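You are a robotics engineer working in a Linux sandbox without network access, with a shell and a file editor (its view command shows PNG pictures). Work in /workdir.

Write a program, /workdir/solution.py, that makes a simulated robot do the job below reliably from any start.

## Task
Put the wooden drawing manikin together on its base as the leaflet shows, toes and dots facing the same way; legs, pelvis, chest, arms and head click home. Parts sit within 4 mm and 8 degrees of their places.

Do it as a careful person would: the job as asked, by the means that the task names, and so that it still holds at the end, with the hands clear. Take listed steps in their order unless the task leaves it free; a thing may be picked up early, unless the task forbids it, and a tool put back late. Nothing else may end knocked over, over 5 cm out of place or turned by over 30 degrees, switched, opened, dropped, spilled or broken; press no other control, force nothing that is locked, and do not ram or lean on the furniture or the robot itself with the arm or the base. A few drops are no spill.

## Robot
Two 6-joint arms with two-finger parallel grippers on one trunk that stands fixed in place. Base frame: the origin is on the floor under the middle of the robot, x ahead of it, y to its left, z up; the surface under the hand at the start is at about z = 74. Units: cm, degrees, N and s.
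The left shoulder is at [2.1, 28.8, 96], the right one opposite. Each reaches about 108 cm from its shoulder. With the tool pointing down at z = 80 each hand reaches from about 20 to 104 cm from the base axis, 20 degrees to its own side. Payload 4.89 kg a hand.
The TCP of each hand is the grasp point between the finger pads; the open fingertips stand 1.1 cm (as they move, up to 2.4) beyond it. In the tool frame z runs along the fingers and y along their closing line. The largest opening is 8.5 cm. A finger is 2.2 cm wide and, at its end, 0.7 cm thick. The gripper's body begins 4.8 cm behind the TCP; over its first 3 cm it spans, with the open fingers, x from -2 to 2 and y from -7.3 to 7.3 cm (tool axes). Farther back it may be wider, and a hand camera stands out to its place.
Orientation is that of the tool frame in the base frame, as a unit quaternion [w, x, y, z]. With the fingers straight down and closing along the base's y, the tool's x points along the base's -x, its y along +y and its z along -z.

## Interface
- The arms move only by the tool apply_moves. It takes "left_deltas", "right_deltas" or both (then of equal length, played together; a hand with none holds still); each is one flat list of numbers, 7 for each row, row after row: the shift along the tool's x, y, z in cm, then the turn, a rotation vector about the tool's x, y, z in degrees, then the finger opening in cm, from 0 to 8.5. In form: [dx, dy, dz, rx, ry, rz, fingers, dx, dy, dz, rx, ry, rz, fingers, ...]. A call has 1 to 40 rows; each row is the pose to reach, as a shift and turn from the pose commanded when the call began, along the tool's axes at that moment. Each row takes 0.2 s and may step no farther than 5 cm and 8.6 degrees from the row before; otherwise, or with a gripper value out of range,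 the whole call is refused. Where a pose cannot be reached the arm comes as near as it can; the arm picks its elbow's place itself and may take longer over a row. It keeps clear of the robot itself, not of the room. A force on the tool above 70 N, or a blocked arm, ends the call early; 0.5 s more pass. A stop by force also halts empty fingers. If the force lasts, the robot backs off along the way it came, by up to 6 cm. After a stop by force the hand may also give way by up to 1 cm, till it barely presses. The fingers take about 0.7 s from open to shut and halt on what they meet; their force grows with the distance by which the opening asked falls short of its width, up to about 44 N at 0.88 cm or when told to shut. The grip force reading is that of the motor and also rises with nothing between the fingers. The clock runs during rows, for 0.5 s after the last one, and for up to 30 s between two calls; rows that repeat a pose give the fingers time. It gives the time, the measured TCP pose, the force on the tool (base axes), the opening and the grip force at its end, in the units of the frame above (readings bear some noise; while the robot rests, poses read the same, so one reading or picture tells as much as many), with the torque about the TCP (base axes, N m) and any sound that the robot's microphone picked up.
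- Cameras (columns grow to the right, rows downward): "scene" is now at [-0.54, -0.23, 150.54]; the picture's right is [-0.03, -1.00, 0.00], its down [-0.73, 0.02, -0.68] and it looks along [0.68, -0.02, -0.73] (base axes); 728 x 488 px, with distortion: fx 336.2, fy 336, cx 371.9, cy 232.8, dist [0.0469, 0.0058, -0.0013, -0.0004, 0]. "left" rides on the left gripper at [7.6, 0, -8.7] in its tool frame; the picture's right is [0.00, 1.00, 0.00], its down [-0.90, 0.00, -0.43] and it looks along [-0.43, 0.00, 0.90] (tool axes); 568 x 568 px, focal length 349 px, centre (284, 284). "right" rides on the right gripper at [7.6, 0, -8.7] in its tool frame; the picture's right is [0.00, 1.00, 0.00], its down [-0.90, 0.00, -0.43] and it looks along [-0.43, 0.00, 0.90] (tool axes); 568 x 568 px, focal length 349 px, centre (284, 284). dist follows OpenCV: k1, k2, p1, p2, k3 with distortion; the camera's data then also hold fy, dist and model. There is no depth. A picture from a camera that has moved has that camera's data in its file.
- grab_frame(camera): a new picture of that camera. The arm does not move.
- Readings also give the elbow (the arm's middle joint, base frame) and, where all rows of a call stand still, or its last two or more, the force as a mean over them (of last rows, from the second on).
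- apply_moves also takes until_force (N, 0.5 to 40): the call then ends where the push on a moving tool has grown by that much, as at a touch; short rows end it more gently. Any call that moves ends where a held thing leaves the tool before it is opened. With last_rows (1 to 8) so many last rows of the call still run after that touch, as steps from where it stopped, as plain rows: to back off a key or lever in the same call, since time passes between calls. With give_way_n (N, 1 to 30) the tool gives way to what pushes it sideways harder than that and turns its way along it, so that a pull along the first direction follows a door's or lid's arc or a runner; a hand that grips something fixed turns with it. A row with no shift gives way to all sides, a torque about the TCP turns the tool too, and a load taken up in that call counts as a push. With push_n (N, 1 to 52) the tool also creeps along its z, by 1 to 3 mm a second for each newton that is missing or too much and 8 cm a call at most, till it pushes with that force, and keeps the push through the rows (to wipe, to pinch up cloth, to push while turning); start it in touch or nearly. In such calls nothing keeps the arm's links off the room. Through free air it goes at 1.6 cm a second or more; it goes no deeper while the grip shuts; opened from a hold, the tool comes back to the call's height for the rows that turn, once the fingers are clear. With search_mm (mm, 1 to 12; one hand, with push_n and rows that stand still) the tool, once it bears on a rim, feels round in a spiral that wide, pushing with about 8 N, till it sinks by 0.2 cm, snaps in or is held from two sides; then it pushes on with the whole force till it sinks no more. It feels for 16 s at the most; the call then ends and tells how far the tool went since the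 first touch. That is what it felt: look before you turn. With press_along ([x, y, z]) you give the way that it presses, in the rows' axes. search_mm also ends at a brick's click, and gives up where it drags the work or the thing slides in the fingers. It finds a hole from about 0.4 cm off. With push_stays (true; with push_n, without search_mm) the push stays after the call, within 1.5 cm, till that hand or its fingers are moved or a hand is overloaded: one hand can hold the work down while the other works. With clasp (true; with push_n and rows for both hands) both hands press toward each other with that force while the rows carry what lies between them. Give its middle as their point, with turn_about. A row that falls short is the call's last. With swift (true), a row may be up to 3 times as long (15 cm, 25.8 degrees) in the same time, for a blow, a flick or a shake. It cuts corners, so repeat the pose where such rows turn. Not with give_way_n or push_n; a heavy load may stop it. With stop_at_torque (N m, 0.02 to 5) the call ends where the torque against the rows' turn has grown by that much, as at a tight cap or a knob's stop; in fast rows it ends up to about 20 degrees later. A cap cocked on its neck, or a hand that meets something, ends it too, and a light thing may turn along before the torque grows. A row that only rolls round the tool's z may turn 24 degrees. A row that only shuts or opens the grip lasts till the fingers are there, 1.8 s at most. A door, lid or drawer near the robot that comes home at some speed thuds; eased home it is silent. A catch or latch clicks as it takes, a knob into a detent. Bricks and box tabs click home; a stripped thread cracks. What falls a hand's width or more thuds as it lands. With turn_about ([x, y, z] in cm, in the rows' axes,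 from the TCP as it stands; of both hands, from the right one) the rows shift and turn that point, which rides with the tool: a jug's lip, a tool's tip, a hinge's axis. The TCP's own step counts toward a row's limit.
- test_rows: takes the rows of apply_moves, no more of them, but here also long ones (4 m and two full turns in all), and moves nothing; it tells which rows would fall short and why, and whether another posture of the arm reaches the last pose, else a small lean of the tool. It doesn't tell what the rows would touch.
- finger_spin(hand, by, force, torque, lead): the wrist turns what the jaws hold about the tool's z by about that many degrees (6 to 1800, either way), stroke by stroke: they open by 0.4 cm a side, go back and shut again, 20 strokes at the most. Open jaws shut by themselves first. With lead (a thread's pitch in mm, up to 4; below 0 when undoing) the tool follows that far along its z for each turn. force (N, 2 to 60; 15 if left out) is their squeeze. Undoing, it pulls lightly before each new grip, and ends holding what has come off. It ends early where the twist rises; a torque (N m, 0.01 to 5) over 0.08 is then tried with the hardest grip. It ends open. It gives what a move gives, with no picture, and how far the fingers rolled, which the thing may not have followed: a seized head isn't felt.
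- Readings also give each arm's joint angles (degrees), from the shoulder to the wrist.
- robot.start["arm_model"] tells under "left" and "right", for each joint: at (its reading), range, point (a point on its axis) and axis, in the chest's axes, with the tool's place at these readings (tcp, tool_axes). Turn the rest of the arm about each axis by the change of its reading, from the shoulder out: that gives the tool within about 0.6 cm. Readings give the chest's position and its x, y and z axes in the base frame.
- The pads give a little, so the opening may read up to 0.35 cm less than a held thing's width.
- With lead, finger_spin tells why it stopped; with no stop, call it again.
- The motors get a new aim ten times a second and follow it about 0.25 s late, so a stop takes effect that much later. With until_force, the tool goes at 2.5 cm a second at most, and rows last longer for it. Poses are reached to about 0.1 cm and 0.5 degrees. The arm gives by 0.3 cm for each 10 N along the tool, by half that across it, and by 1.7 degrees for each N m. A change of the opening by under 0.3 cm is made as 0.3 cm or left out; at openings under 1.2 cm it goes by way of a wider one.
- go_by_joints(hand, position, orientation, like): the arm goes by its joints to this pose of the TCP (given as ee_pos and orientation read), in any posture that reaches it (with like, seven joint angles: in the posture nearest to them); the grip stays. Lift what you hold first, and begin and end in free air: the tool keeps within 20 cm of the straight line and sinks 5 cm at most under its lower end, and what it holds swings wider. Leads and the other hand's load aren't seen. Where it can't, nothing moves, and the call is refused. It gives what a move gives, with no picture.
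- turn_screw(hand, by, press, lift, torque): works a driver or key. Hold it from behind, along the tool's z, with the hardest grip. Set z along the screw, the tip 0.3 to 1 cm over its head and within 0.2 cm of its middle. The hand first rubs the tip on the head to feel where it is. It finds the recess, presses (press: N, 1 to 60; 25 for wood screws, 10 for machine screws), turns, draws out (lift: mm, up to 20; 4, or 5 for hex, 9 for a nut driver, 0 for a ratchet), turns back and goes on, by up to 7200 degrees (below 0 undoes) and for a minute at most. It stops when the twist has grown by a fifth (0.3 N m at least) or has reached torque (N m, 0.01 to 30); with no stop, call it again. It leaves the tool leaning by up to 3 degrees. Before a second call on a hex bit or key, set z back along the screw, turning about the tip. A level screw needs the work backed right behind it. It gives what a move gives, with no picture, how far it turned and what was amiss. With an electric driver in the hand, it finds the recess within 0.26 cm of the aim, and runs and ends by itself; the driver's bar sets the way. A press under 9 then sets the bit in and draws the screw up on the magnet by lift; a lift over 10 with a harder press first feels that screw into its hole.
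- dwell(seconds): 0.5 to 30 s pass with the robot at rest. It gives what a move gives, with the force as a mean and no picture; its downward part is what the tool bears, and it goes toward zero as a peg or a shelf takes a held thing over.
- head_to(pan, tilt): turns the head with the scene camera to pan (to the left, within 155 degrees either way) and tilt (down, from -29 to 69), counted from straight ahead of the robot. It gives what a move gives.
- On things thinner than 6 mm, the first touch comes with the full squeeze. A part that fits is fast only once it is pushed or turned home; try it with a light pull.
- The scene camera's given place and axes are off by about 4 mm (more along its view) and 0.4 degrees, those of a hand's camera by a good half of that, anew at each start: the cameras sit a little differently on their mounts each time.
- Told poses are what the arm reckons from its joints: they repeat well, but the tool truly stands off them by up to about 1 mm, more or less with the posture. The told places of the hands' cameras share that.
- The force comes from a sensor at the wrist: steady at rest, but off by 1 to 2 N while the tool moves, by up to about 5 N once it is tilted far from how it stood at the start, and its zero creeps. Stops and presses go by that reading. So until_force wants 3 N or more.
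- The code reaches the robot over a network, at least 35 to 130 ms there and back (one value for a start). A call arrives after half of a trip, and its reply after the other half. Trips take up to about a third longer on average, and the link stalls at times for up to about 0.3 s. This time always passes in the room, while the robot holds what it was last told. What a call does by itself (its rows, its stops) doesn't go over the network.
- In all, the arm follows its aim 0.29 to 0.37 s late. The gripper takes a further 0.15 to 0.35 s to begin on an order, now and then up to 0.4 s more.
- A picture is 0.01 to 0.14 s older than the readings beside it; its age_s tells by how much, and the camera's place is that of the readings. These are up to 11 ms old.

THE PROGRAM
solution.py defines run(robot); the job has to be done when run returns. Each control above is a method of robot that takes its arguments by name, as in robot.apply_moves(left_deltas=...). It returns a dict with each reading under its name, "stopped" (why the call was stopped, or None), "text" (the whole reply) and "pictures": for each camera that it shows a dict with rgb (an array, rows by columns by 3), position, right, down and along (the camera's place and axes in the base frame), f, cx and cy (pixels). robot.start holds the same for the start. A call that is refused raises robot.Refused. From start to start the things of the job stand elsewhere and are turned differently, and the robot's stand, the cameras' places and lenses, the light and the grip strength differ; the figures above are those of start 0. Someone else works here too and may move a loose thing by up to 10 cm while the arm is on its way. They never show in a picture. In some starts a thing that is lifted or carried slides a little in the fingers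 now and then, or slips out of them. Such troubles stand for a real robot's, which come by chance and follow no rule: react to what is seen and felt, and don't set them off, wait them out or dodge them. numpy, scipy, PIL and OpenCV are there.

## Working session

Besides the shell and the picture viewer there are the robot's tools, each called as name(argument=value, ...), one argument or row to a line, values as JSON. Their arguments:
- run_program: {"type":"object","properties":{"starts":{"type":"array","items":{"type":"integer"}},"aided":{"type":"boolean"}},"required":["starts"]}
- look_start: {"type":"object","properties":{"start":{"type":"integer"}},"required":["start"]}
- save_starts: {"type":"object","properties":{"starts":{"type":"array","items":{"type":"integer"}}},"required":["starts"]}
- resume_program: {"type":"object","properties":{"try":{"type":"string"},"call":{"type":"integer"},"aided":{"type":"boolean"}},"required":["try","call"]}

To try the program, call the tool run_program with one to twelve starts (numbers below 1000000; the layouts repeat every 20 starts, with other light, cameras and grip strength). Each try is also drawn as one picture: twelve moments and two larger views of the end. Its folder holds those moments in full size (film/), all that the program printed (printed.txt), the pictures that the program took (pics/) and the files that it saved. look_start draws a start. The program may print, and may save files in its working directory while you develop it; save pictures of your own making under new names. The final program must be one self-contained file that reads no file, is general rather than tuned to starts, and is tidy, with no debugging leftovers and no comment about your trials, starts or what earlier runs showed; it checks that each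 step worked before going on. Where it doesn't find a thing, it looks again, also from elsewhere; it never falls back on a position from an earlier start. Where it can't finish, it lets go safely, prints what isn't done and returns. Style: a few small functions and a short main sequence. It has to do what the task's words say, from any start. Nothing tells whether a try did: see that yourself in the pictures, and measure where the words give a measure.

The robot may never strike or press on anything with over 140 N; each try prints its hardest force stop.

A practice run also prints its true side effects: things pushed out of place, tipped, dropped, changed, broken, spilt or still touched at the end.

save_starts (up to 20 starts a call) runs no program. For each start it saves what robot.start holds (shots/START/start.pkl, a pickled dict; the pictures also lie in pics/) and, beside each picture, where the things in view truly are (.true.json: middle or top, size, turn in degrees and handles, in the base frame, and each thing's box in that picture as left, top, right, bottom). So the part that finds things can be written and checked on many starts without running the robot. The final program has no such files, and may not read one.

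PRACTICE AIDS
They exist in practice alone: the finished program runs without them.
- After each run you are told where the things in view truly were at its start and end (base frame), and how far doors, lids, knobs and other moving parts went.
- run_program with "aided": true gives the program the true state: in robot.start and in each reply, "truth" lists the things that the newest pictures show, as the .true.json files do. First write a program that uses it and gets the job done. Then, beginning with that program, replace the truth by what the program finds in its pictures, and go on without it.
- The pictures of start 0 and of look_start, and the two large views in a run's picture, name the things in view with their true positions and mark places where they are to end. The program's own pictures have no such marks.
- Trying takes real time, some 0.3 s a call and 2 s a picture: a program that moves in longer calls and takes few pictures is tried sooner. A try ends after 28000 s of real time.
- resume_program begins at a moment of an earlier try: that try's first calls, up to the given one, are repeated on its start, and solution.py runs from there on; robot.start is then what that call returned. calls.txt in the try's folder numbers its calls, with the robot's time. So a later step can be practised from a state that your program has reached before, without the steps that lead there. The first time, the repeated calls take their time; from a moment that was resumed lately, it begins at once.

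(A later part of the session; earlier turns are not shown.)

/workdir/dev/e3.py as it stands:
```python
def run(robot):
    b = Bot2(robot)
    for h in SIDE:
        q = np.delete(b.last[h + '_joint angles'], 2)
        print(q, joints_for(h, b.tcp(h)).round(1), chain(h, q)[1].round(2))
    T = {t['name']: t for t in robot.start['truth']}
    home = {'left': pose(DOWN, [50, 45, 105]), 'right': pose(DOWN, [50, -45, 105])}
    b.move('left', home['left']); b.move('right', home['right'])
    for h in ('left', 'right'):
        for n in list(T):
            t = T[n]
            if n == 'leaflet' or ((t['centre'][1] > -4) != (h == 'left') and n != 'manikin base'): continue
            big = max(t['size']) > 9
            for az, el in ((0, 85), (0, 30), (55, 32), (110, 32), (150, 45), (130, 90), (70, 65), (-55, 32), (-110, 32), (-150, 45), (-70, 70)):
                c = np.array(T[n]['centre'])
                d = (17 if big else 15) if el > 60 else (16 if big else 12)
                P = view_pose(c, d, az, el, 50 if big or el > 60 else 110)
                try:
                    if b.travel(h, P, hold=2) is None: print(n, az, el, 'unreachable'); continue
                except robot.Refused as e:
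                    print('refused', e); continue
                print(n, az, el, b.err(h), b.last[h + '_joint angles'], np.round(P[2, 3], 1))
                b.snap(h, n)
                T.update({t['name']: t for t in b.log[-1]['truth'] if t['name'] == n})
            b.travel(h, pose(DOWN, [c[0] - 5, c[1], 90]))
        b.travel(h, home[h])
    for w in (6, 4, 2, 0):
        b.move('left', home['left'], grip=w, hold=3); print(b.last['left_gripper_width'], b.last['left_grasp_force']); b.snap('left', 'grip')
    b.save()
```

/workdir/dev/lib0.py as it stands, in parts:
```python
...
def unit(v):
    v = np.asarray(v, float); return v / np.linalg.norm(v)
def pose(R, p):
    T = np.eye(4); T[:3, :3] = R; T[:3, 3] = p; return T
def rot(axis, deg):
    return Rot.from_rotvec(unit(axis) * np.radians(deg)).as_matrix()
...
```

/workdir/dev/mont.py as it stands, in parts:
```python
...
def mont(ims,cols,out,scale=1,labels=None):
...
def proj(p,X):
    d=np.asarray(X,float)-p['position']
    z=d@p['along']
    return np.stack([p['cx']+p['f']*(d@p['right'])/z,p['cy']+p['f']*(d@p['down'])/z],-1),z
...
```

View /workdir/pics/m.png

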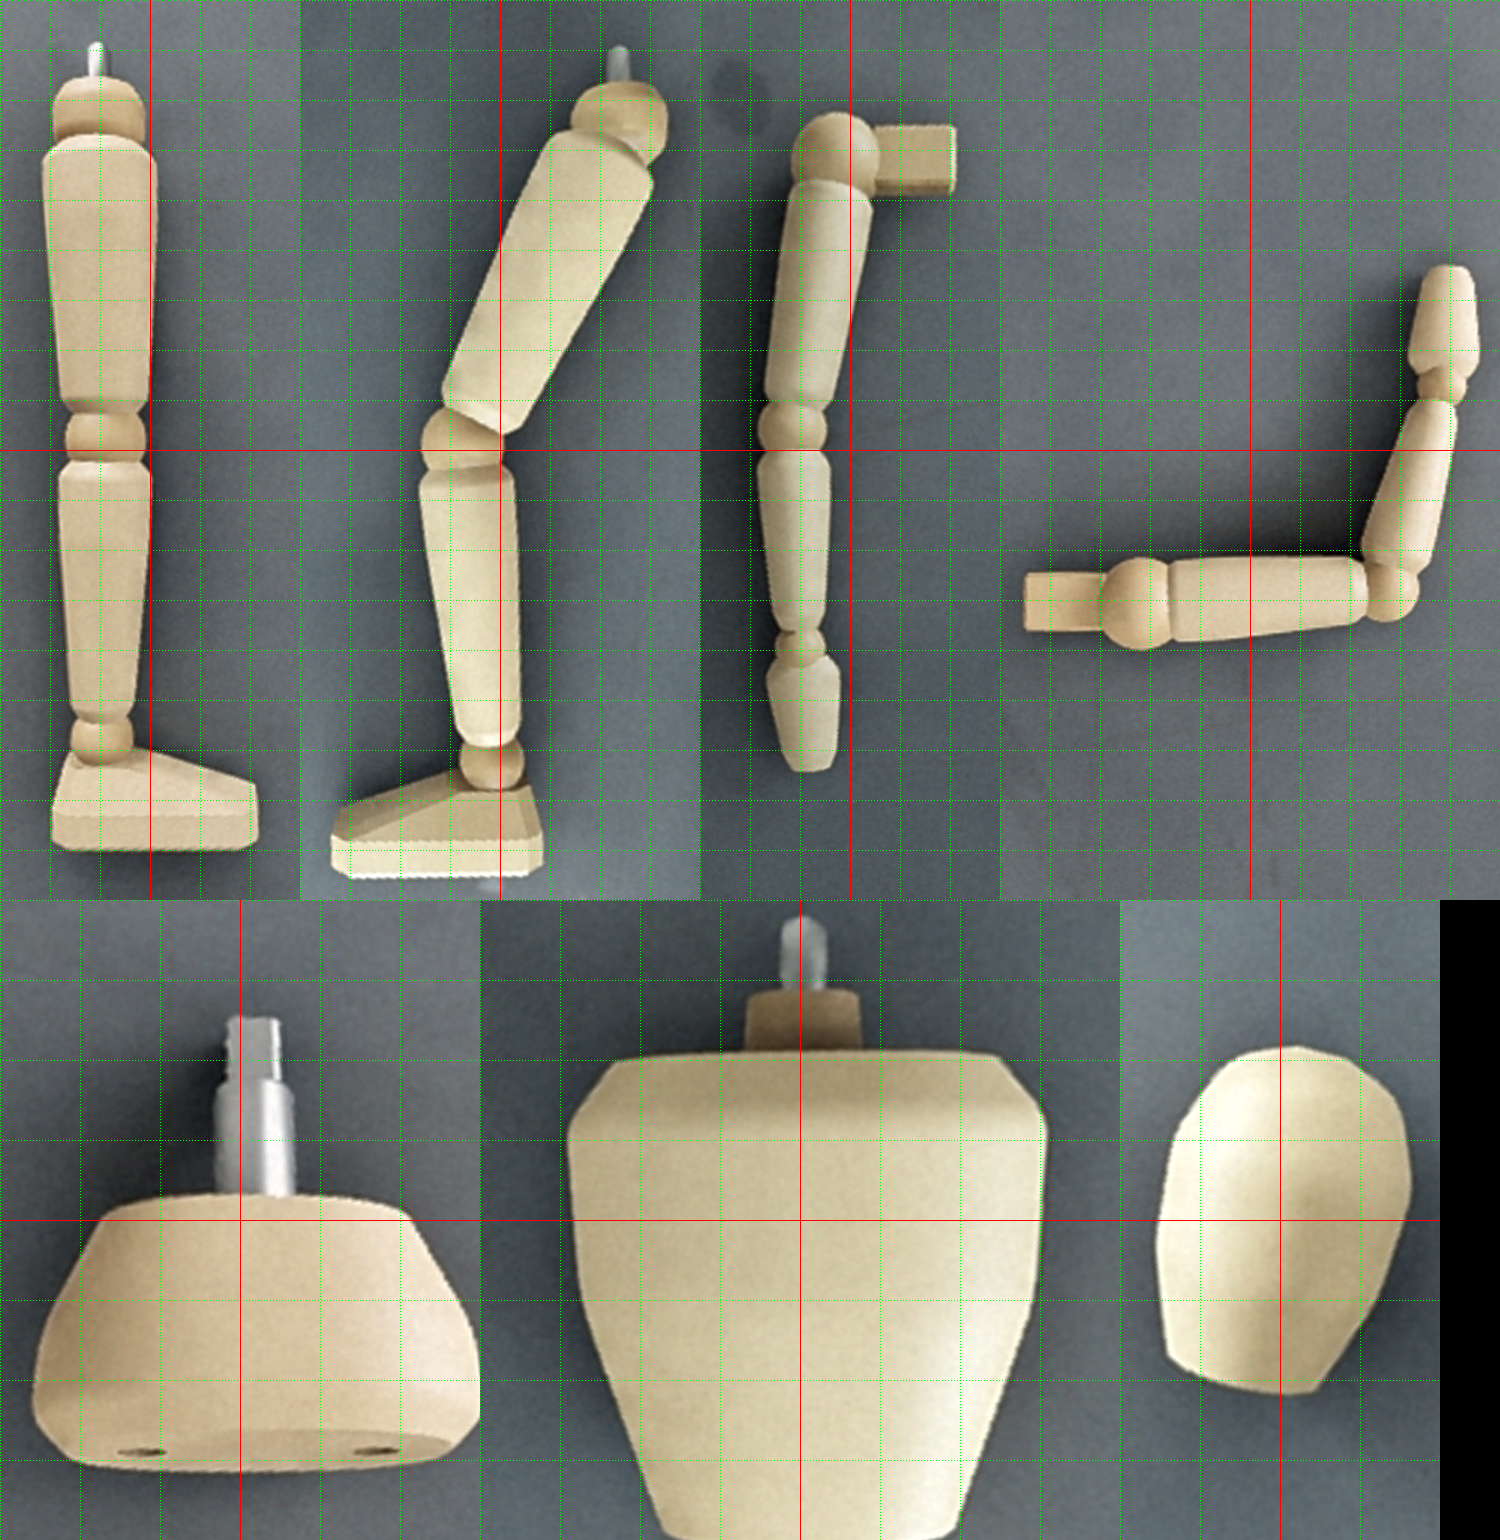

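View /workdir/pics/m2.png

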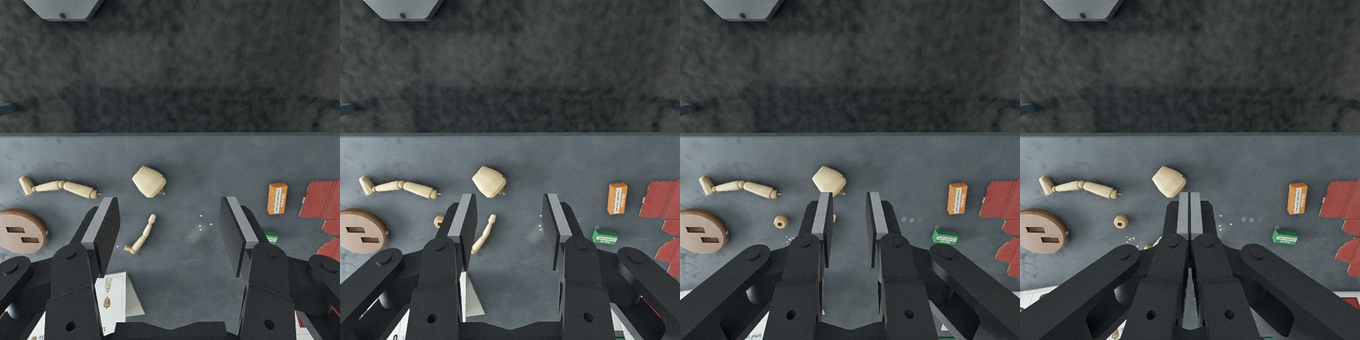

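```bash
cd /workdir/dev && cat > shapefit.py <<'EOF'
import sys; exec(open('lib0.py').read()); from mont import mont
from PIL import Image
UP=np.array([0,0,1.])
def lathe(*rings, n=40, p=2):
    a=np.arange(n)*2*np.pi/n; c,s=[np.sign(v)*np.abs(v)**(2/p) for v in (np.cos(a),np.sin(a))]
    return np.vstack([np.c_[r[1]*c,r[-1]*s,np.full(n,r[0])] for r in rings])
def ball(c,r): return lathe(*[(r*np.sin(a),r*np.cos(a)) for a in np.linspace(-1.5,1.5,15)],n=28)+c
def along(pts,a,b):
    z=unit(np.subtract(b,a)); x=unit(np.cross([0,1,0],z)); return pts@np.array([x,np.cross(z,x),z])+a
def limb(a,b,g0,r0,g1,r1,c,k,n=28):
    L=np.linalg.norm(np.subtract(b,a))
    return along(lathe((g0,r0*k),(g0+c,r0),(L-g1-c,r1),(L-g1,r1*k),n=n),a,b)
def octa(z,w,y0,y1,c): return np.array([[s*x,y,z] for s in(1,-1) for x,y in((w-c,y0),(w,y0+c),(w,y1-c),(w-c,y1))])
def rect(x,y,z,w,l): return np.array([[x+i*w,y+j*l,z] for i,j in((1,1),(-1,1),(-1,-1),(1,-1))])
P=dict(
 base=dict(r=6.4,z=1.4,rt=6.0,x1=1.6,y1=-.1,x2=-1.6,y2=-2.6,w=.95,l=2.1),
 leg=dict(fw=.9,f0=-3.0,f1=1.0,fc=.3,fz=.7,fb=.07,tz=1.85,tw=.5,t0=-.6,t1=.6,tc=.2,uz=1.0,uw=.6,u0=-2.8,az=2.1,ar=.62,kz=7.9,kr=.8,kyb=-.6,kzb=7.9,hy=2.5,hz=14.3,
   s0=.35,sr0=.66,s1=.45,sr1=.93,sc=.3,sk=.75,h0=.45,hr0=.88,h1=.45,hr1=1.13,hc=.3,hk=.75,pz0=13.8,pr0=.8,pz1=14.1,pr1=.9,pz2=14.5,pr2=.9,pz3=14.9,pr3=.65,nr=.22,nz=15.55,nt=15.7,nr2=.13),
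 arm=dict(br=.85,t1=2.3,tw=.35,th=.58,tc=.06,ex=-.8,ez=-5.2,er=.66,wx=-.7,wz=-9.4,wr=.48,hx=-.6,Ex=4.8,Ez=.2,Wx=5.8,Wz=4.4,Hx=6.0,
   u0=.5,ur0=.8,u1=.4,ur1=.68,uc=.25,uk=.8,f0=.4,fr0=.7,f1=.3,fr1=.52,g0=.25,gr0=.5,g1=.6,gr1=.7,g2=2.1,gr2=.5,g3=2.45,gr3=.3,gs=1.0),
 pelvis=dict(a0=2.35,b0=1.35,z1=.5,a1=2.7,b1=1.65,z2=1.4,a2=2.55,b2=1.55,z3=2.9,a3=1.9,b3=1.2,p=2.2,hx=1.6,hr=.29,r=.5,zr=4.7,w=.35,zt=5.7),
 chest=dict(a0=1.8,b0=1.25,z1=2.8,a1=2.7,b1=1.75,z2=4.8,a2=2.8,b2=1.6,z3=5.6,a3=2.3,b3=1.1,p=2.2,nr=.7,nr2=.65,nz=6.3,r=.27,zc=7.15,r2=.17,zt=7.3,sq=.4,cut=2.79),
 head=dict(r0=.9,z1=1.3,r1=1.35,z2=2.5,r2=1.5,z3=3.3,r3=1.25,z4=3.8,r4=.75,z5=4.0,r5=.25,hr=.3,s=1.),
 waist=dict(r0=1.15,z1=.45,r1=1.42,z2=.95,r2=1.5,h=1.9,hr=.58))
def build(name,P):
    if name=='manikin base':
        g=P['base']; return [(lathe((0,g['r']),(g['z'],g['r']),(1.8,g['rt']),n=96),'base')],[(rect(g['x1'],g['y1'],1.8,g['w'],g['l']),UP),(rect(g['x2'],g['y2'],1.8,g['w'],g['l']),UP)]
    if 'leg' in name:
        g=type('G',(),P['leg']); b='bent' in name
        A=np.array([0,0,g.az]);K=np.array([0,g.kyb,g.kzb] if b else [0,0,g.kz]);H=np.array([0,g.hy*b,g.hz]);o=H*[1,1,0]
        foot=np.vstack([octa(0,g.fw-g.fb,g.f0+g.fb,g.f1-g.fb,g.fc),octa(.1,g.fw,g.f0,g.f1,g.fc),octa(g.fz,g.fw,g.f0,g.f1,g.fc),octa(g.tz,g.tw,g.t0,g.t1,g.tc),[[g.uw,g.u0,g.uz],[-g.uw,g.u0,g.uz]]])
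        W=[foot,ball(A,g.ar),limb(A,K,g.s0,g.sr0,g.s1,g.sr1,g.sc,g.sk),ball(K,g.kr),limb(K,H,g.h0,g.hr0,g.h1,g.hr1,g.hc,g.hk),lathe((g.pz0,g.pr0),(g.pz1,g.pr1),(g.pz2,g.pr2),(g.pz3,g.pr3))+o]
        return [(w,'wood') for w in W]+[(lathe((g.pz3,g.nr),(g.nz,g.nr),(g.nt,g.nr2),n=20)+o,'steel')],[]
    if 'arm' in name:
        g=type('G',(),P['arm']); b='bent' in name; S=np.zeros(3)
        E,Wr,H=np.array([[g.Ex,0,g.Ez],[g.Wx,0,g.Wz],[g.Hx,0,g.Wz+2.4]] if b else [[g.ex,0,g.ez],[g.wx,0,g.wz],[g.hx,0,g.wz-2.4]])
        ten=np.vstack([octa(.6,g.tw,-g.th,g.th,g.tc),octa(g.t1-g.tc,g.tw,-g.th,g.th,g.tc),octa(g.t1,g.tw-g.tc,-g.th+g.tc,g.th-g.tc,0)])[:,[2,0,1]]*[-1 if b else 1,1,1]
        W=[ten,ball(S,g.br),limb(S,E,g.u0,g.ur0,g.u1,g.ur1,g.uc,g.uk),ball(E,g.er),limb(E,Wr,g.f0,g.fr0,g.f1,g.fr1,g.uc,g.uk),ball(Wr,g.wr),along(lathe((g.g0,g.gr0),(g.g1,g.gr1),(g.g2,g.gr2),(g.g3,g.gr3))*[1,g.gs,1],Wr,H)]
        return [(w,'wood') for w in W],[]
    if 'pelvis' in name:
        g=type('G',(),P['pelvis'])
        return [(lathe((0,g.a0,g.b0),(g.z1,g.a1,g.b1),(g.z2,g.a2,g.b2),(g.z3,g.a3,g.b3),p=g.p,n=64),'wood'),(lathe((g.z3,g.r),(g.zr,g.r)),'steel'),(np.vstack([octa(g.zr,g.w,-g.w,g.w,.06),octa(g.zt-.06,g.w,-g.w,g.w,.06),octa(g.zt,g.w-.06,-g.w+.06,g.w-.06,0)]),'steel')],[(lathe((0,g.hr))+[s*g.hx,0,0],-UP) for s in(1,-1)]
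    if 'chest' in name:
        g=type('G',(),P['chest'])
        body=lathe((0,g.a0,g.b0),(g.z1,g.a1,g.b1),(g.z2,g.a2,g.b2),(g.z3,g.a3,g.b3),p=g.p,n=64)
        for k,(a,b) in ((2,(g.a2,g.b2)),(3,(g.a3,g.b3))):
            m=a*(1-(.4/b)**g.p)**(1/g.p); body[64*k:64*k+64,0]=np.clip(body[64*k:64*k+64,0],-m,m)
        return [(body,'wood'),(lathe((g.z3,g.nr),(g.nz,g.nr2)),'wood'),(lathe((g.nz,g.r),(g.zc,g.r),(g.zt,g.r2)),'steel')],[(rect(0,0,0,g.sq,g.sq),-UP)]
    if 'head' in name:
        g=type('G',(),P['head'])
        return [(lathe((0,g.r0),(g.z1,g.r1),(g.z2,g.r2),(g.z3,g.r3),(g.z4,g.r4),(g.z5,g.r5))*[1,g.s,1],'wood')],[(lathe((0,g.hr)),-UP)]
    g=type('G',(),P['waist'])
    return [(lathe((0,g.r0),(g.z1,g.r1),(g.z2,g.r2),(g.h-g.z1,g.r1),(g.h,g.r0)),'wood')],[(lathe((g.h,g.hr)),UP)]
GROUP={'manikin base':'base','straight leg':'leg','bent leg':'leg','straight arm':'arm','bent arm':'arm','pelvis block':'pelvis','chest block':'chest','manikin head':'head','waist ball':'waist'}
def app(T,X): return X@T[:3,:3].T+T[:3,3]
def twist(v): return pose(Rot.from_rotvec(v[3:]).as_matrix(),v[:3])
def truth_pose(t):
    n=t['name']; y=t['yaw']; ti=t['tilt']
    if n=='straight leg': R=rot(UP,y)@rot([0,1,0],ti)
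    elif n=='bent leg': R=rot(UP,y)@rot([0,1,0],-ti)
    elif 'arm' in n: R=rot(UP,y)@rot([1,0,0],-ti)
    else: R=rot(UP,y)@rot([1,0,0],ti)
    X=np.vstack([p for p,_ in build(n,P)[0]]); c=(X.min(0)+X.max(0))/2
    return pose(R,np.array(t['centre'])-R@c)
def px(X,f): return X[:,:2]/X[:,2:]*f+283.5
def samples(shape,M,f,rgb,R):
    pieces,loops=shape; out=[]; lab=np.full((568,568),-1,np.int32); off=np.cumsum([0]+[len(p) for p,_ in pieces+loops])
    C=[app(M,p) for p,_ in pieces+loops]; H={}
    for k in sorted(range(len(pieces)),key=lambda k:-np.linalg.norm(C[k].mean(0))):
        uv=px(C[k],f); H[k]=cv2.convexHull(uv.astype('f'),returnPoints=False)[:,0]
        cv2.fillConvexPoly(lab,np.round(uv[H[k]]*16).astype(np.int32),k,shift=4)
    for k,(p,n) in enumerate(loops,len(pieces)):
        if (M[:3,:3]@n)@unit(C[k].mean(0))<-.35: H[k]=cv2.convexHull(px(C[k],f).astype('f'),returnPoints=False)[:,0]
    for k,h in H.items():
        uv=px(C[k],f); j=np.roll(h,-1); e=uv[j]-uv[h]; L=np.linalg.norm(e,axis=1); cs=np.r_[0,np.cumsum(L)]
        s=np.arange(.5,cs[-1],2.5 if pieces[0][1]!='base' or k else 6); i=np.searchsorted(cs,s)-1; t=(s-cs[i])/L[i]; q=uv[h[i]]+e[i]*t[:,None]; nn=np.c_[e[i,1],-e[i,0]]/L[i,None]
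        ok=((q>8)&(q<560)).all(1)
        if k<len(pieces):
            for d in(1.5,3.5):
                o=np.clip(np.round(q+d*nn).astype(int),0,567); ok&=lab[o[:,1],o[:,0]]==-1
        kind=2 if k>=len(pieces) else 1 if pieces[k][1]=='steel' else 0
        out.append(np.c_[off[k]+h[i],off[k]+j[i],t,q,nn,np.full(len(s),kind)][ok])
    S=np.vstack(out); q,nn,kind=S[:,3:5],S[:,5:7],S[:,7]
    if not len(S): return S
    d=np.arange(-R-3,R+3.01,.5); g=(q[:,None]+d[None,:,None]*nn[:,None]).astype('f'); tang=(nn[:,None,::-1]*[1,-1]).astype('f')
    pr=sum(cv2.remap(rgb,g+tang*a,None,cv2.INTER_LINEAR) for a in(-1,0,1))/3
    gr=np.linalg.norm(pr[:,8:-4]+pr[:,7:-5]-pr[:,5:-7]-pr[:,4:-8],axis=2)/2
    warm=np.log((pr[...,0]+10)/(pr[...,2]+10)); wi,wo=warm[:,1:-11],warm[:,11:-1]; lum=pr.sum(2)
    pl=np.where(kind[:,None]==0,np.clip((wi-wo)/.15,0,1)*(lum[:,11:-1]>60),np.where(kind[:,None]==2,lum[:,1:-11]<lum[:,11:-1],lum[:,3:-9]>lum[:,9:-3]))
    sc=gr*pl; sc[:,1:-1]*=(gr[:,1:-1]>=gr[:,2:])&(gr[:,1:-1]>=gr[:,:-2]); sc[:,[0,-1]]=0
    b=np.clip(sc.argmax(1),1,sc.shape[1]-2); r=np.arange(len(b)); a0,a1,a2=gr[r,b-1],gr[r,b],gr[r,b+1]
    o=d[6:-6][b]+.25*(a0-a2)/np.minimum(a0-2*a1+a2,-1e-3)
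    S[:,3:5]=q+o[:,None]*nn
    return S[sc[r,b]>18]
if __name__=='__main__':
    L=[l for l in pickle.load(open('../runs/005_start6/log.pkl','rb')) if l['tag'] in GROUP]
    Tp={l['tag']:truth_pose([t for t in l['truth'] if t['name']==l['tag']][0]) for l in L if any(t['name']==l['tag'] for t in l['truth'])}
    Tp['manikin head']=pose(np.eye(3),Tp['manikin head'][:3,3]+Tp['manikin head'][:3,2]*2)@pose(rot(UP,-12)@Tp['manikin head'][:3,:3],0)@pose(np.eye(3),[0,0,-2])
    for l in L:
        p=l['pic']; l['C']=pose(Rot.from_matrix(np.c_[p['right'],p['down'],p['along']]).as_matrix(),p['position']); l['rgb']=p['rgb'].astype('f'); l['d']=np.zeros(6)
    cam={h:np.zeros(7) for h in('left','right')}; names=list(GROUP)
    keys=[(g,k) for g in P for k in P[g]]; P0={k:P[k[0]][k[1]] for k in keys}
    for it,R in enumerate([14,12,10,8,6,5,4,3,3,3,2,2,2,2]):
        N=14+54+len(keys)+6*len(L); A=np.zeros((N,N)); B=np.zeros(N); st={}
        sh={n:build(n,P) for n in names}; flat=lambda s:np.vstack([p for p,_ in s[0]+s[1]]); V={n:flat(sh[n]) for n in names}; dV={}
        for n in names:
            D=[]
            for k in P[GROUP[n]]:
                P[GROUP[n]][k]+=1e-4; D.append((flat(build(n,P))-V[n])/1e-4); P[GROUP[n]][k]-=1e-4
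            dV[n]=np.stack(D,-1)
        for li,l in enumerate(L):
            n=l['tag']; c=cam[l['cam']]; f=l['pic']['f']*(1+c[6]); M=np.linalg.inv(l['C']@twist(c[:6]+l['d']))@Tp[n]
            S=samples(sh[n],M,f,l['rgb'],R); l['S']=S; l['M']=M; l['f']=f
            i,j,t,nn=S[:,0].astype(int),S[:,1].astype(int),S[:,2:3],S[:,5:7]
            X=V[n][i]*(1-t)+V[n][j]*t; Y=app(M,X); r=((S[:,3:5]-px(Y,f))*nn).sum(1); l['q']=px(Y,f)
            g=np.c_[nn,-(nn*Y[:,:2]).sum(1)/Y[:,2]]*f/Y[:,2:]; gb=g@M[:3,:3]
            Jc=-np.c_[g,np.cross(Y,g)]; Js=np.einsum('ni,nik->nk',gb,dV[n][i]*(1-t[...,None])+dV[n][j]*t[...,None])
            J=np.c_[Jc,(nn*Y[:,:2]).sum(1)/Y[:,2]*f,gb,np.cross(X,gb),Js,Jc]
            k0=keys.index((GROUP[n],list(P[GROUP[n]])[0]))
            idx=np.r_[np.arange(7)+7*(l['cam']=='right'),14+6*names.index(n)+np.arange(6),68+k0+np.arange(Js.shape[1]),68+len(keys)+6*li+np.arange(6)]
            w=1/(1+(r/max(.4,R/5))**2)/.7**2
            A[np.ix_(idx,idx)]+=J.T@(J*w[:,None]); B[idx]+=J.T@(w*r); st.setdefault(n,[]).append(r)
        sig=np.r_[[.2,.2,.2,.005,.005,.005,.002]*2,[1,1,1,.05,.05,.05]*9,np.full(len(keys),.001 if it<2 else .15),[.04,.04,.04,.001,.001,.001]*len(L)]
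        cur=np.r_[cam['left'],cam['right'],np.zeros(54),[P[g][k]-P0[g,k] for g,k in keys],np.concatenate([l['d'] for l in L])]
        damp=np.zeros(N); damp[68:68+len(keys)]=1/.03**2
        x=np.linalg.solve(A+np.diag(1/sig**2+damp),B-cur/sig**2)
        cam['left']+=x[:7]; cam['right']+=x[7:14]
        for k,n in enumerate(names): Tp[n]=Tp[n]@twist(x[14+6*k:20+6*k])
        for k,(g,kk) in enumerate(keys): P[g][kk]+=x[68+k]
        for li,l in enumerate(L): l['d']+=x[68+len(keys)+6*li:][:6]
        print(it,[round(float(np.median(abs(np.concatenate(v)))),2) for v in st.values()])
    for g in P: print(g,' '.join('%s=%.3f'%kv for kv in P[g].items()))
    print({h:c.round(4) for h,c in cam.items()}); print(np.std([l['d'] for l in L],0).round(4))
    for n in names: X=app(Tp[n],V[n]); print(n,np.ptp(V[n],axis=0).round(2),X[:,2].min().round(3),Tp[n][2].round(3))
    pickle.dump((P,Tp,cam),open('shape.pkl','wb'))
    ims=[]
    for n in names:
        G=[l for l in L if l['tag']==n]
        for l in (G[0],G[3]):
            lo,hi=l['q'].min(0),l['q'].max(0); c=(lo+hi)/2; s=380/((hi-lo).max()+24)
            im=cv2.warpAffine(l['pic']['rgb'],np.array([[s,0,190-s*c[0]],[0,s,190-s*c[1]]]),(380,380),flags=cv2.INTER_CUBIC)
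            for q in l['q']: cv2.circle(im,tuple(np.round((q-c)*s+190).astype(int)),1,(255,0,0),-1)
            ims.append(im)
    mont(ims[2:],4,'../pics/m.png')
EOF
time python3 shapefit.py
```

```text
0 [1.94, 1.97, 2.21, 3.96, 1.6, 2.43, 2.83, 2.74, 1.98]
1 [0.72, 0.3, 0.82, 0.84, 0.58, 0.53, 0.65, 1.08, 0.88]
2 [0.59, 0.22, 0.7, 0.75, 0.52, 0.53, 0.62, 0.93, 0.82]
3 [0.19, 0.1, 0.34, 0.27, 0.22, 0.17, 0.43, 0.29, 0.21]
4 [0.17, 0.09, 0.25, 0.16, 0.17, 0.15, 0.37, 0.19, 0.17]
5 [0.16, 0.08, 0.22, 0.13, 0.15, 0.13, 0.35, 0.16, 0.16]
6 [0.15, 0.08, 0.21, 0.12, 0.14, 0.13, 0.35, 0.15, 0.15]
7 [0.14, 0.08, 0.2, 0.11, 0.14, 0.13, 0.35, 0.13, 0.15]
8 [0.13, 0.08, 0.19, 0.11, 0.14, 0.13, 0.34, 0.12, 0.15]
9 [0.13, 0.08, 0.19, 0.11, 0.14, 0.13, 0.34, 0.12, 0.14]
10 [0.13, 0.08, 0.18, 0.1, 0.14, 0.12, 0.33, 0.12, 0.14]
11 [0.12, 0.08, 0.18, 0.1, 0.13, 0.12, 0.32, 0.11, 0.14]
12 [0.12, 0.08, 0.17, 0.1, 0.13, 0.12, 0.32, 0.11, 0.14]
13 [0.12, 0.08, 0.17, 0.1, 0.13, 0.12, 0.32, 0.11, 0.14]
base r=6.476 z=1.423 rt=6.122 x1=1.522 y1=-0.091 x2=-1.530 y2=-2.734 w=0.891 l=2.055
leg fw=0.880 f0=-3.134 f1=0.945 fc=0.319 fz=0.718 fb=0.081 tz=1.679 tw=0.553 t0=-0.518 t1=0.702 tc=0.284 uz=0.850 uw=0.532 u0=-2.797 az=1.971 ar=0.633 kz=8.018 kr=0.822 kyb=-0.502 kzb=8.238 hy=2.626 hz=14.435 s0=0.517 sr0=0.661 s1=0.583 sr1=0.977 sc=0.321 sk=0.866 h0=0.545 hr0=0.899 h1=0.593 hr1=1.188 hc=0.368 hk=0.790 pz0=13.820 pr0=0.742 pz1=14.109 pr1=0.920 pz2=14.712 pr2=0.920 pz3=15.049 pr3=0.731 nr=0.231 nz=15.741 nt=15.959 nr2=0.142
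arm br=0.920 t1=2.293 tw=0.381 th=0.568 tc=0.093 ex=-1.097 ez=-5.160 er=0.682 wx=-1.102 wz=-9.533 wr=0.495 hx=-0.974 Ex=4.910 Ez=0.444 Wx=6.015 Wz=4.635 Hx=6.139 u0=0.489 ur0=0.857 u1=0.450 ur1=0.695 uc=0.339 uk=0.781 f0=0.471 fr0=0.742 f1=0.459 fr1=0.533 g0=0.259 gr0=0.584 g1=0.585 gr1=0.758 g2=2.111 gr2=0.548 g3=2.452 gr3=0.376 gs=0.542
pelvis a0=2.358 b0=1.463 z1=0.459 a1=2.757 b1=1.719 z2=1.441 a2=2.679 b2=1.656 z3=2.876 a3=2.003 b3=1.244 p=2.506 hx=1.440 hr=0.295 r=0.535 zr=4.763 w=0.331 zt=5.847
chest a0=1.848 b0=1.153 z1=2.868 a1=2.789 b1=1.734 z2=4.975 a2=2.915 b2=1.822 z3=5.725 a3=2.365 b3=1.470 p=2.478 nr=0.744 nr2=0.671 nz=6.541 r=0.285 zc=7.315 r2=0.183 zt=7.463 sq=0.367 cut=2.790
head r0=0.981 z1=1.246 r1=1.422 z2=2.636 r2=1.517 z3=3.510 r3=1.181 z4=3.783 r4=0.942 z5=4.048 r5=0.325 hr=0.310 s=0.997
waist r0=1.196 z1=0.452 r1=1.452 z2=0.982 r2=1.541 h=1.947 hr=0.570
{'left': array([ 0.0149, -0.0066,  0.1817,  0.0007,  0.0035,  0.0036, -0.0004]), 'right': array([ 1.587e-01,  9.420e-02, -2.249e-01,  1.000e-04, -2.800e-03,
       -5.000e-04, -0.000e+00])}
[0.0148 0.0176 0.0177 0.0002 0.0003 0.0003]
manikin base [12.95 12.95  1.8 ] 73.94 [-1.0000e-03  3.0000e-03  1.0000e+00  7.3961e+01]
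straight leg [ 2.37  4.32 15.96] 73.932 [-1.000e+00 -1.000e-03  2.300e-02  7.481e+01]
bent leg [ 2.37  6.68 15.96] 73.908 [1.0000e+00 0.0000e+00 2.1000e-02 7.4815e+01]
straight arm [ 4.13  1.84 12.92] 73.886 [ 1.0000e-03 -9.9900e-01  3.2000e-02  7.4822e+01]
bent arm [9.09 1.84 8.02] 73.911 [-1.8000e-02 -9.9800e-01 -6.0000e-02  7.4829e+01]
pelvis block [5.51 3.44 5.84] 73.874 [ 5.7000e-02  9.5800e-01 -2.8100e-01  7.5887e+01]
chest block [5.77 3.64 7.46] 73.806 [-3.0000e-03  9.9600e-01  8.6000e-02  7.5286e+01]
manikin head [3.03 3.02 4.05] 73.83 [9.6000e-02 9.9300e-01 7.0000e-02 7.5154e+01]
waist ball [3.08 3.08 1.95] 73.881 [-0.0000e+00 -1.0000e-03  1.0000e+00  7.3883e+01]
real	0m11.910s
user	0m14.985s
sys	0m0.922s
```

View /workdir/pics/m.png

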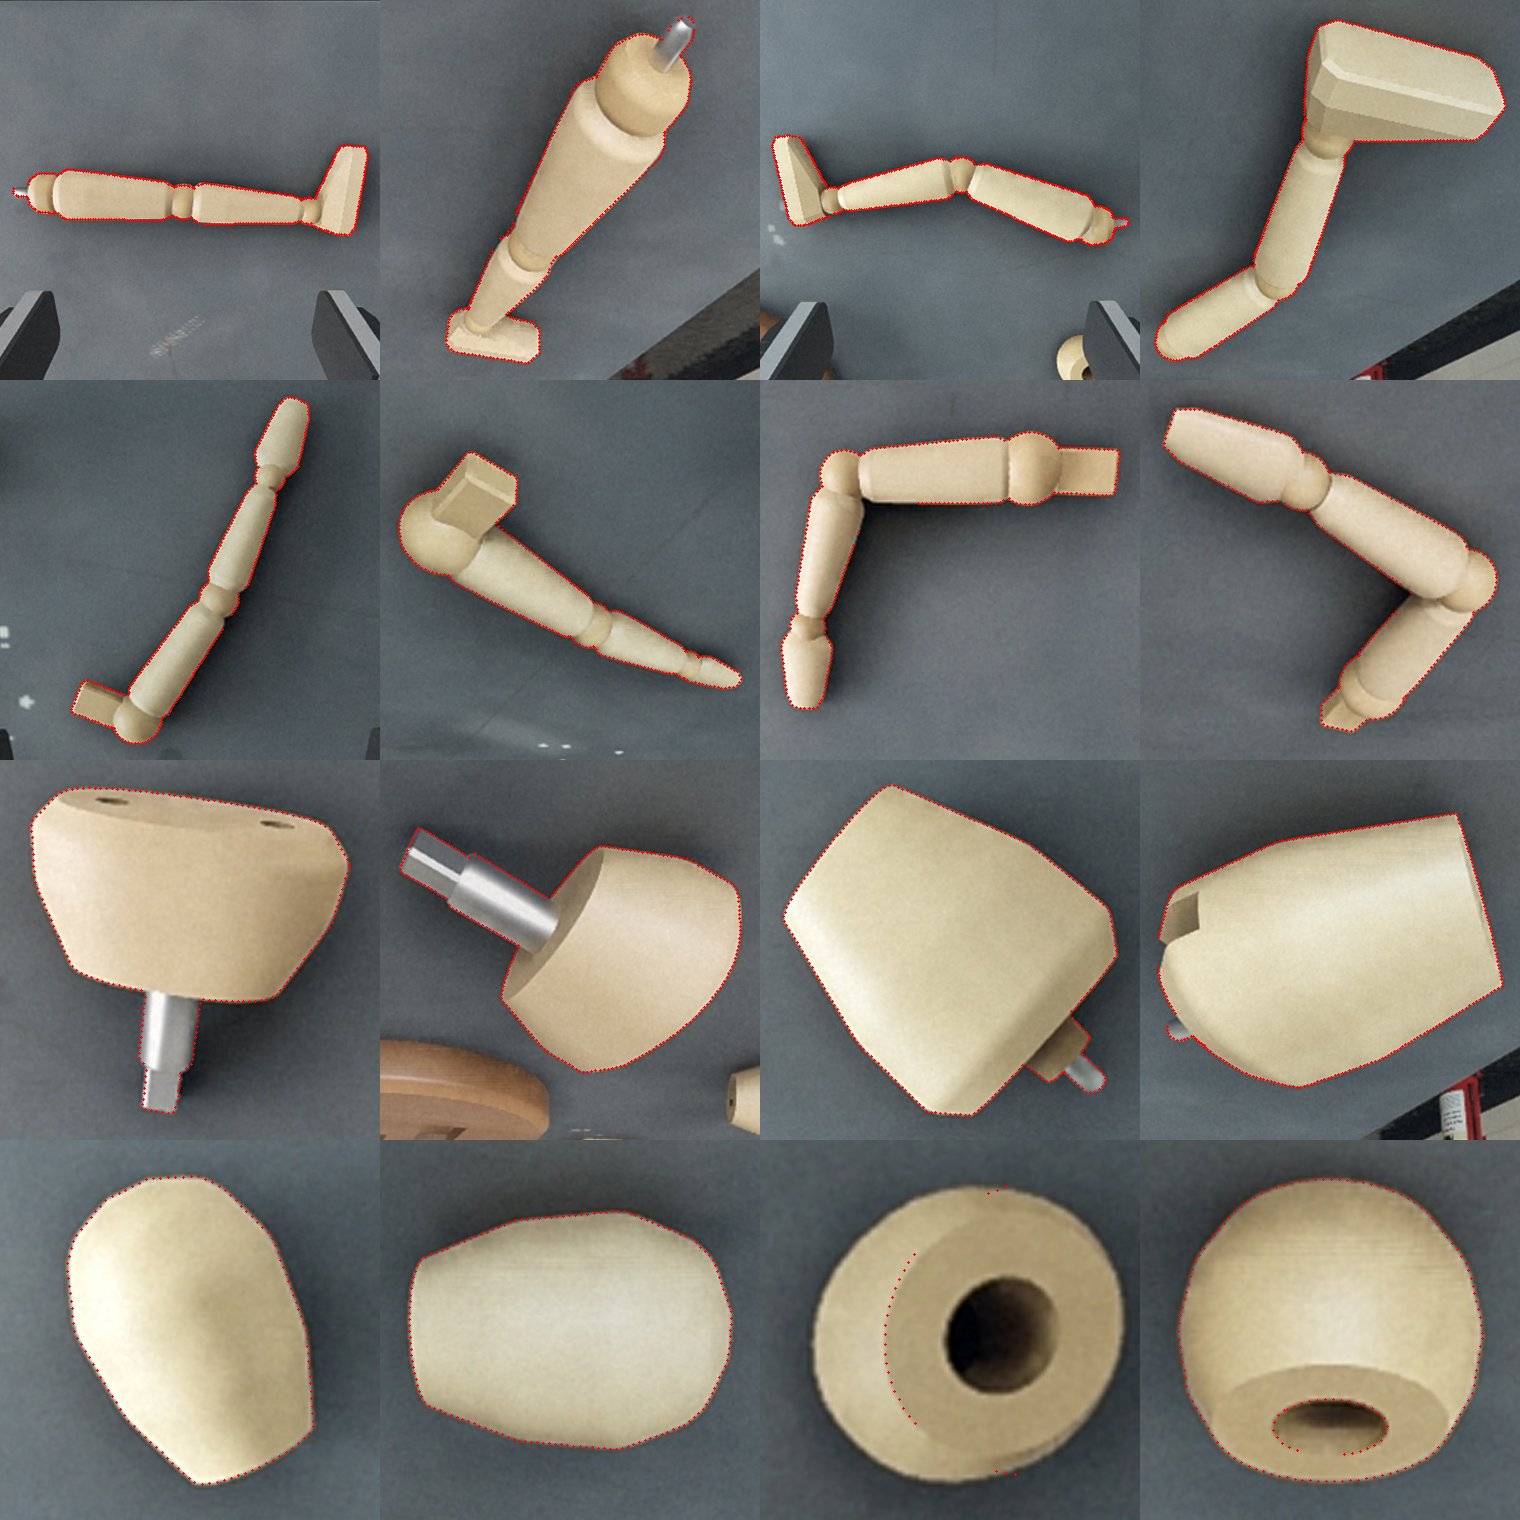

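```bash
cd /workdir/dev && python3 - <<'EOF'
s=open('shapefit.py').read()
head=s[:s.index("if __name__=='__main__':")]
open('shapefit2.py','w').write(head+'''
P,Tp,cam=pickle.load(open('shape.pkl','rb'))
L=[l for l in pickle.load(open('../runs/005_start6/log.pkl','rb')) if l['tag'] in GROUP or l['tag']=='grip'][:-3]
for l in L:
    p=l['pic']; l['C']=pose(Rot.from_matrix(np.c_[p['right'],p['down'],p['along']]).as_matrix(),p['position']); l['rgb']=p['rgb'].astype('f'); l['d']=np.zeros(6)
names=list(GROUP); keys=[(g,k) for g in P for k in P[g]]; P0={k:P[k[0]][k[1]] for k in keys}
cam={h:np.r_[c,0] for h,c in cam.items()}
first=[i for i,l in enumerate(L) if l['tag']=='waist ball'][0]
for it,R in enumerate([5,4,4,3,3,3,2,2,2,2,2,2,2,2,2,2]):
    N=16+54+len(keys)+6*len(L); A=np.zeros((N,N)); B=np.zeros(N); st={}
    sh={n:build(n,P) for n in names}; flat=lambda s:np.vstack([p for p,_ in s[0]+s[1]]); V={n:flat(sh[n]) for n in names}; dV={}
    for n in names:
        D=[]
        for k in P[GROUP[n]]:
            P[GROUP[n]][k]+=1e-4; D.append((flat(build(n,P))-V[n])/1e-4); P[GROUP[n]][k]-=1e-4
        dV[n]=np.stack(D,-1)
    for li,l in enumerate(L):
      for n in names:
        if n=='waist ball' and li<=first: continue
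        c=cam[l['cam']]; f=l['pic']['f']*(1+c[6]); M=np.linalg.inv(l['C']@twist(c[:6]+l['d']))@Tp[n]
        Y=app(M,V[n])
        if Y[:,2].min()<5 or Y[:,2].mean()>50 or (n!=l['tag'] and (px(Y,f)[:,1].max()>(330 if l['tag']!='grip' else 400) or px(Y,f).min()<0 or px(Y,f).max()>568)): continue
        S=samples(sh[n],M,f,l['rgb'],R)
        if len(S)<20: continue
        i,j,t,nn=S[:,0].astype(int),S[:,1].astype(int),S[:,2:3],S[:,5:7]; sg=np.where(S[:,7]==2,-1,1)
        X=V[n][i]*(1-t)+V[n][j]*t; Y=app(M,X); r=((S[:,3:5]-px(Y,f))*nn).sum(1)-c[7]*sg
        g=np.c_[nn,-(nn*Y[:,:2]).sum(1)/Y[:,2]]*f/Y[:,2:]; gb=g@M[:3,:3]
        Jc=-np.c_[g,np.cross(Y,g)]; Js=np.einsum('ni,nik->nk',gb,dV[n][i]*(1-t[...,None])+dV[n][j]*t[...,None])
        J=np.c_[Jc,(nn*Y[:,:2]).sum(1)/Y[:,2]*f,sg,gb,np.cross(X,gb),Js,Jc]
        k0=keys.index((GROUP[n],list(P[GROUP[n]])[0]))
        idx=np.r_[np.arange(8)+8*(l['cam']=='right'),16+6*names.index(n)+np.arange(6),70+k0+np.arange(Js.shape[1]),70+len(keys)+6*li+np.arange(6)]
        w=1/(1+(r/max(.4,R/5))**2)/.7**2
        A[np.ix_(idx,idx)]+=J.T@(J*w[:,None]); B[idx]+=J.T@(w*r); st.setdefault(n,[]).append(r)
        if n==l['tag']: l['q']=px(Y,f); l['r']=r; l['nn']=nn
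    sig=np.r_[[.2,.2,.2,.005,.005,.005,.005,.5]*2,[1,1,1,.05,.05,.05]*9,np.full(len(keys),.3),[.04,.04,.04,.001,.001,.001]*len(L)]
    cur=np.r_[cam['left'],cam['right'],np.zeros(54),[P[g][k]-P0[g,k] for g,k in keys],np.concatenate([l['d'] for l in L])]
    damp=np.zeros(N); damp[70:70+len(keys)]=1/.08**2
    x=np.linalg.solve(A+np.diag(1/sig**2+damp),B-cur/sig**2)
    cam['left']+=x[:8]; cam['right']+=x[8:16]
    for k,n in enumerate(names): Tp[n]=Tp[n]@twist(x[16+6*k:22+6*k])
    for k,(g,kk) in enumerate(keys): P[g][kk]+=x[70+k]
    for li,l in enumerate(L): l['d']+=x[70+len(keys)+6*li:][:6]
print({n:round(float(np.median(abs(np.concatenate(v)))),2) for n,v in st.items()})
for g in P: print(g,' '.join('%s=%.3f'%kv for kv in P[g].items()))
np.set_printoptions(suppress=True)
print({h:c.round(4) for h,c in cam.items()}); print(np.std([l['d'] for l in L],0).round(4),[np.mean([l['d'] for l in L if l['cam']==h],0).round(3) for h in cam])
for n in names: X=app(Tp[n],V[n]); print(n,np.ptp(V[n],axis=0).round(2),X[:,2].min().round(3),Tp[n][2].round(3))
pickle.dump((P,Tp,cam,[(l['tag'],l['C']@twist(cam[l['cam']][:6]+l['d']),l['pic']['rgb']) for l in L]),open('shape2.pkl','wb'))
ims=[]
for l in [l for l in L if l['tag']=='pelvis block'][:8]:
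        lo,hi=l['q'].min(0),l['q'].max(0); c=(lo+hi)/2; s=340/((hi-lo).max()+24)
        im=cv2.warpAffine(l['pic']['rgb'],np.array([[s,0,170-s*c[0]],[0,s,170-s*c[1]]]),(340,340),flags=cv2.INTER_CUBIC)
        for q,r,nn in zip(l['q'],l['r'],l['nn']): a=(q-c)*s+170; cv2.line(im,tuple(np.round(a).astype(int)),tuple(np.round(a+nn*r*12).astype(int)),(255,0,0))
        ims.append(im)
mont(ims,4,'../pics/m.png')
''')
EOF
time python3 shapefit2.py
```

```text
{'manikin base': 0.12, 'waist ball': 0.08, 'straight arm': 0.14, 'chest block': 0.1, 'bent leg': 0.17, 'manikin head': 0.12, 'pelvis block': 0.12, 'straight leg': 0.32, 'bent arm': 0.14}
base r=6.363 z=1.417 rt=6.004 x1=1.492 y1=-0.090 x2=-1.504 y2=-2.683 w=0.873 l=2.016
leg fw=0.861 f0=-3.085 f1=0.928 fc=0.309 fz=0.711 fb=0.079 tz=1.516 tw=0.602 t0=-0.899 t1=0.730 tc=0.301 uz=0.828 uw=0.525 u0=-2.781 az=1.924 ar=0.629 kz=7.914 kr=0.810 kyb=-0.495 kzb=8.106 hy=2.579 hz=14.200 s0=0.580 sr0=0.658 s1=0.614 sr1=0.959 sc=0.345 sk=0.902 h0=0.660 hr0=0.892 h1=0.684 hr1=1.167 hc=0.357 hk=0.884 pz0=13.600 pr0=0.733 pz1=13.897 pr1=0.912 pz2=14.479 pr2=0.902 pz3=14.807 pr3=0.722 nr=0.242 nz=15.533 nt=15.701 nr2=0.151
arm br=0.907 t1=2.257 tw=0.370 th=0.560 tc=0.089 ex=-1.092 ez=-5.075 er=0.672 wx=-1.108 wz=-9.379 wr=0.489 hx=-0.987 Ex=4.828 Ez=0.436 Wx=5.917 Wz=4.558 Hx=6.041 u0=0.595 ur0=0.841 u1=0.558 ur1=0.689 uc=0.283 uk=0.882 f0=0.562 fr0=0.728 f1=0.563 fr1=0.530 g0=0.283 gr0=0.602 g1=0.584 gr1=0.747 g2=2.072 gr2=0.542 g3=2.414 gr3=0.373 gs=0.535
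pelvis a0=2.307 b0=1.432 z1=0.449 a1=2.692 b1=1.675 z2=1.396 a2=2.625 b2=1.620 z3=2.811 a3=1.958 b3=1.217 p=2.508 hx=1.406 hr=0.286 r=0.524 zr=4.666 w=0.324 zt=5.726
chest a0=1.810 b0=1.126 z1=2.809 a1=2.733 b1=1.692 z2=4.877 a2=2.856 b2=1.777 z3=5.608 a3=2.313 b3=1.435 p=2.484 nr=0.730 nr2=0.658 nz=6.405 r=0.279 zc=7.175 r2=0.175 zt=7.310 sq=0.358 cut=2.790
head r0=0.961 z1=1.227 r1=1.395 z2=2.590 r2=1.485 z3=3.445 r3=1.151 z4=3.708 r4=0.917 z5=3.964 r5=0.318 hr=0.301 s=0.996
waist r0=1.170 z1=0.443 r1=1.421 z2=0.958 r2=1.509 h=1.906 hr=0.555
{'left': array([ 0.0262, -0.011 ,  0.4284,  0.0017,  0.0025,  0.0046, -0.0003,
       -0.0367]), 'right': array([ 0.1614,  0.0851,  0.0255,  0.0005, -0.0032,  0.0001,  0.    ,
       -0.0235])}
[0.0159 0.0173 0.0196 0.0004 0.0004 0.0004] [array([ 0., -0.,  0.,  0.,  0.,  0.]), array([ 0.,  0.,  0.,  0., -0.,  0.])]
manikin base [12.73 12.73  1.8 ] 73.992 [-0.001  0.003  1.    74.011]
straight leg [ 2.33  4.25 15.7 ] 73.978 [-1.    -0.003  0.023 74.84 ]
bent leg [ 2.33  6.58 15.7 ] 73.95 [ 1.     0.001  0.02  74.845]
straight arm [ 4.08  1.81 12.71] 73.91 [ 0.001 -0.999  0.032 74.831]
bent arm [8.95 1.81 7.89] 73.96 [-0.019 -0.998 -0.06  74.866]
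pelvis block [5.38 3.35 5.73] 73.983 [ 0.057  0.958 -0.282 75.956]
chest block [5.66 3.55 7.31] 73.896 [-0.003  0.996  0.086 75.339]
manikin head [2.97 2.96 3.96] 73.933 [ 0.109  0.992  0.069 75.232]
waist ball [3.02 3.02 1.91] 73.975 [ 0.    -0.001  1.    73.976]
real	0m13.649s
user	0m17.641s
sys	0m0.995s
```

View /workdir/pics/m.png

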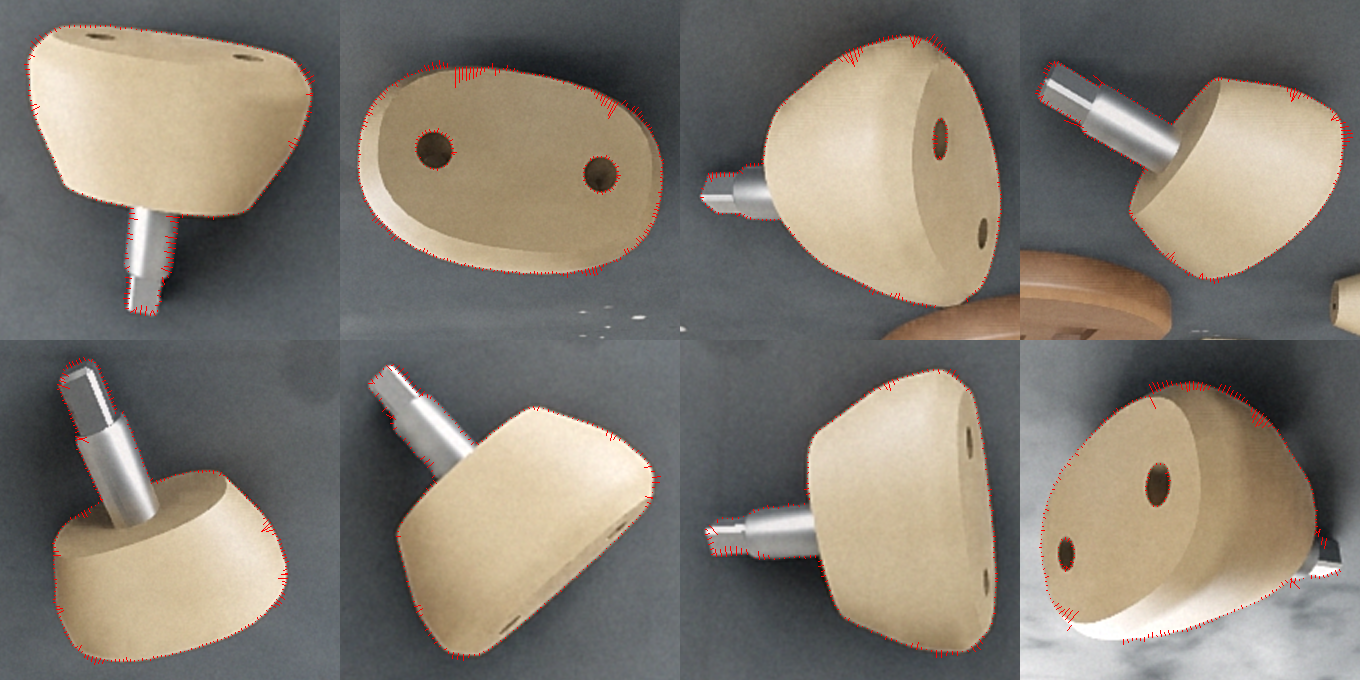

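```bash
cd /workdir/dev && python3 - <<'EOF'
s=open('shapefit.py').read(); exec(s[:s.index("if __name__=='__main__':")])
P,Tp,cam,L=pickle.load(open('shape2.pkl','rb'))
def draw(n,k,loops,c,r):
    _,C,rgb=[l for l in L if l[0]==n][k]; M=np.linalg.inv(C)@Tp[n]
    Y=app(M,np.array([c],float)); u=px(Y,348.6)[0]; s=190/(r*348.6/Y[0,2])
    im=cv2.warpAffine(rgb,np.array([[s,0,190-s*u[0]],[0,s,190-s*u[1]]]),(380,380),flags=cv2.INTER_CUBIC)
    for lp in loops:
        for q in (px(app(M,np.array(lp,float)),348.6)-u)*s+190: cv2.circle(im,tuple(np.round(q).astype(int)),2,(255,0,0),-1)
    return im,np.linalg.inv(M)[:3,3]
xi,zb,w=1.75,4.0,.39
sl=[[[s*xi,t*w,z] for s in(1,-1) for t in (1,-1) for z in(zb,5.6)]+[[s*2.78,t*w,zb] for s in(1,-1) for t in (1,-1)]+[[s*2.27,t*w,5.6] for s in(1,-1) for t in (1,-1)]]
ims=[]
for k in range(11):
    _,e=draw('chest block',k,sl,[0,0,5],3); print(k,e.round(1))
    if e[2]>0 and e[1]<10: ims.append(draw('chest block',k,sl,[2.2*np.sign(e[0]),0,4.8],1.6)[0])
for k in (1,3,6): ims.append(draw('manikin base',k,[rect(1.5,-.09,z,.88,2.02) for z in(1.8,1.1)],[1.5,0,1.5],2.4)[0])
mont(ims,4,'../pics/m.png')
EOF
```

```text
0 [ 0.9 14.6  4.2]
1 [ 7.5  6.5 -2.4]
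2 [-1.2  7.1 -5.5]
3 [-8.7  6.7 -0.4]
4 [-8.2  8.1  6.1]
5 [-0.1 14.6  5. ]
6 [-2.4 13.8 -0.8]
7 [9.5 6.1 6.5]
8 [ 3.5  5.5 13.4]
9 [-2.7  7.7 12.2]
10 [ 4.3 13.5  7.3]
```

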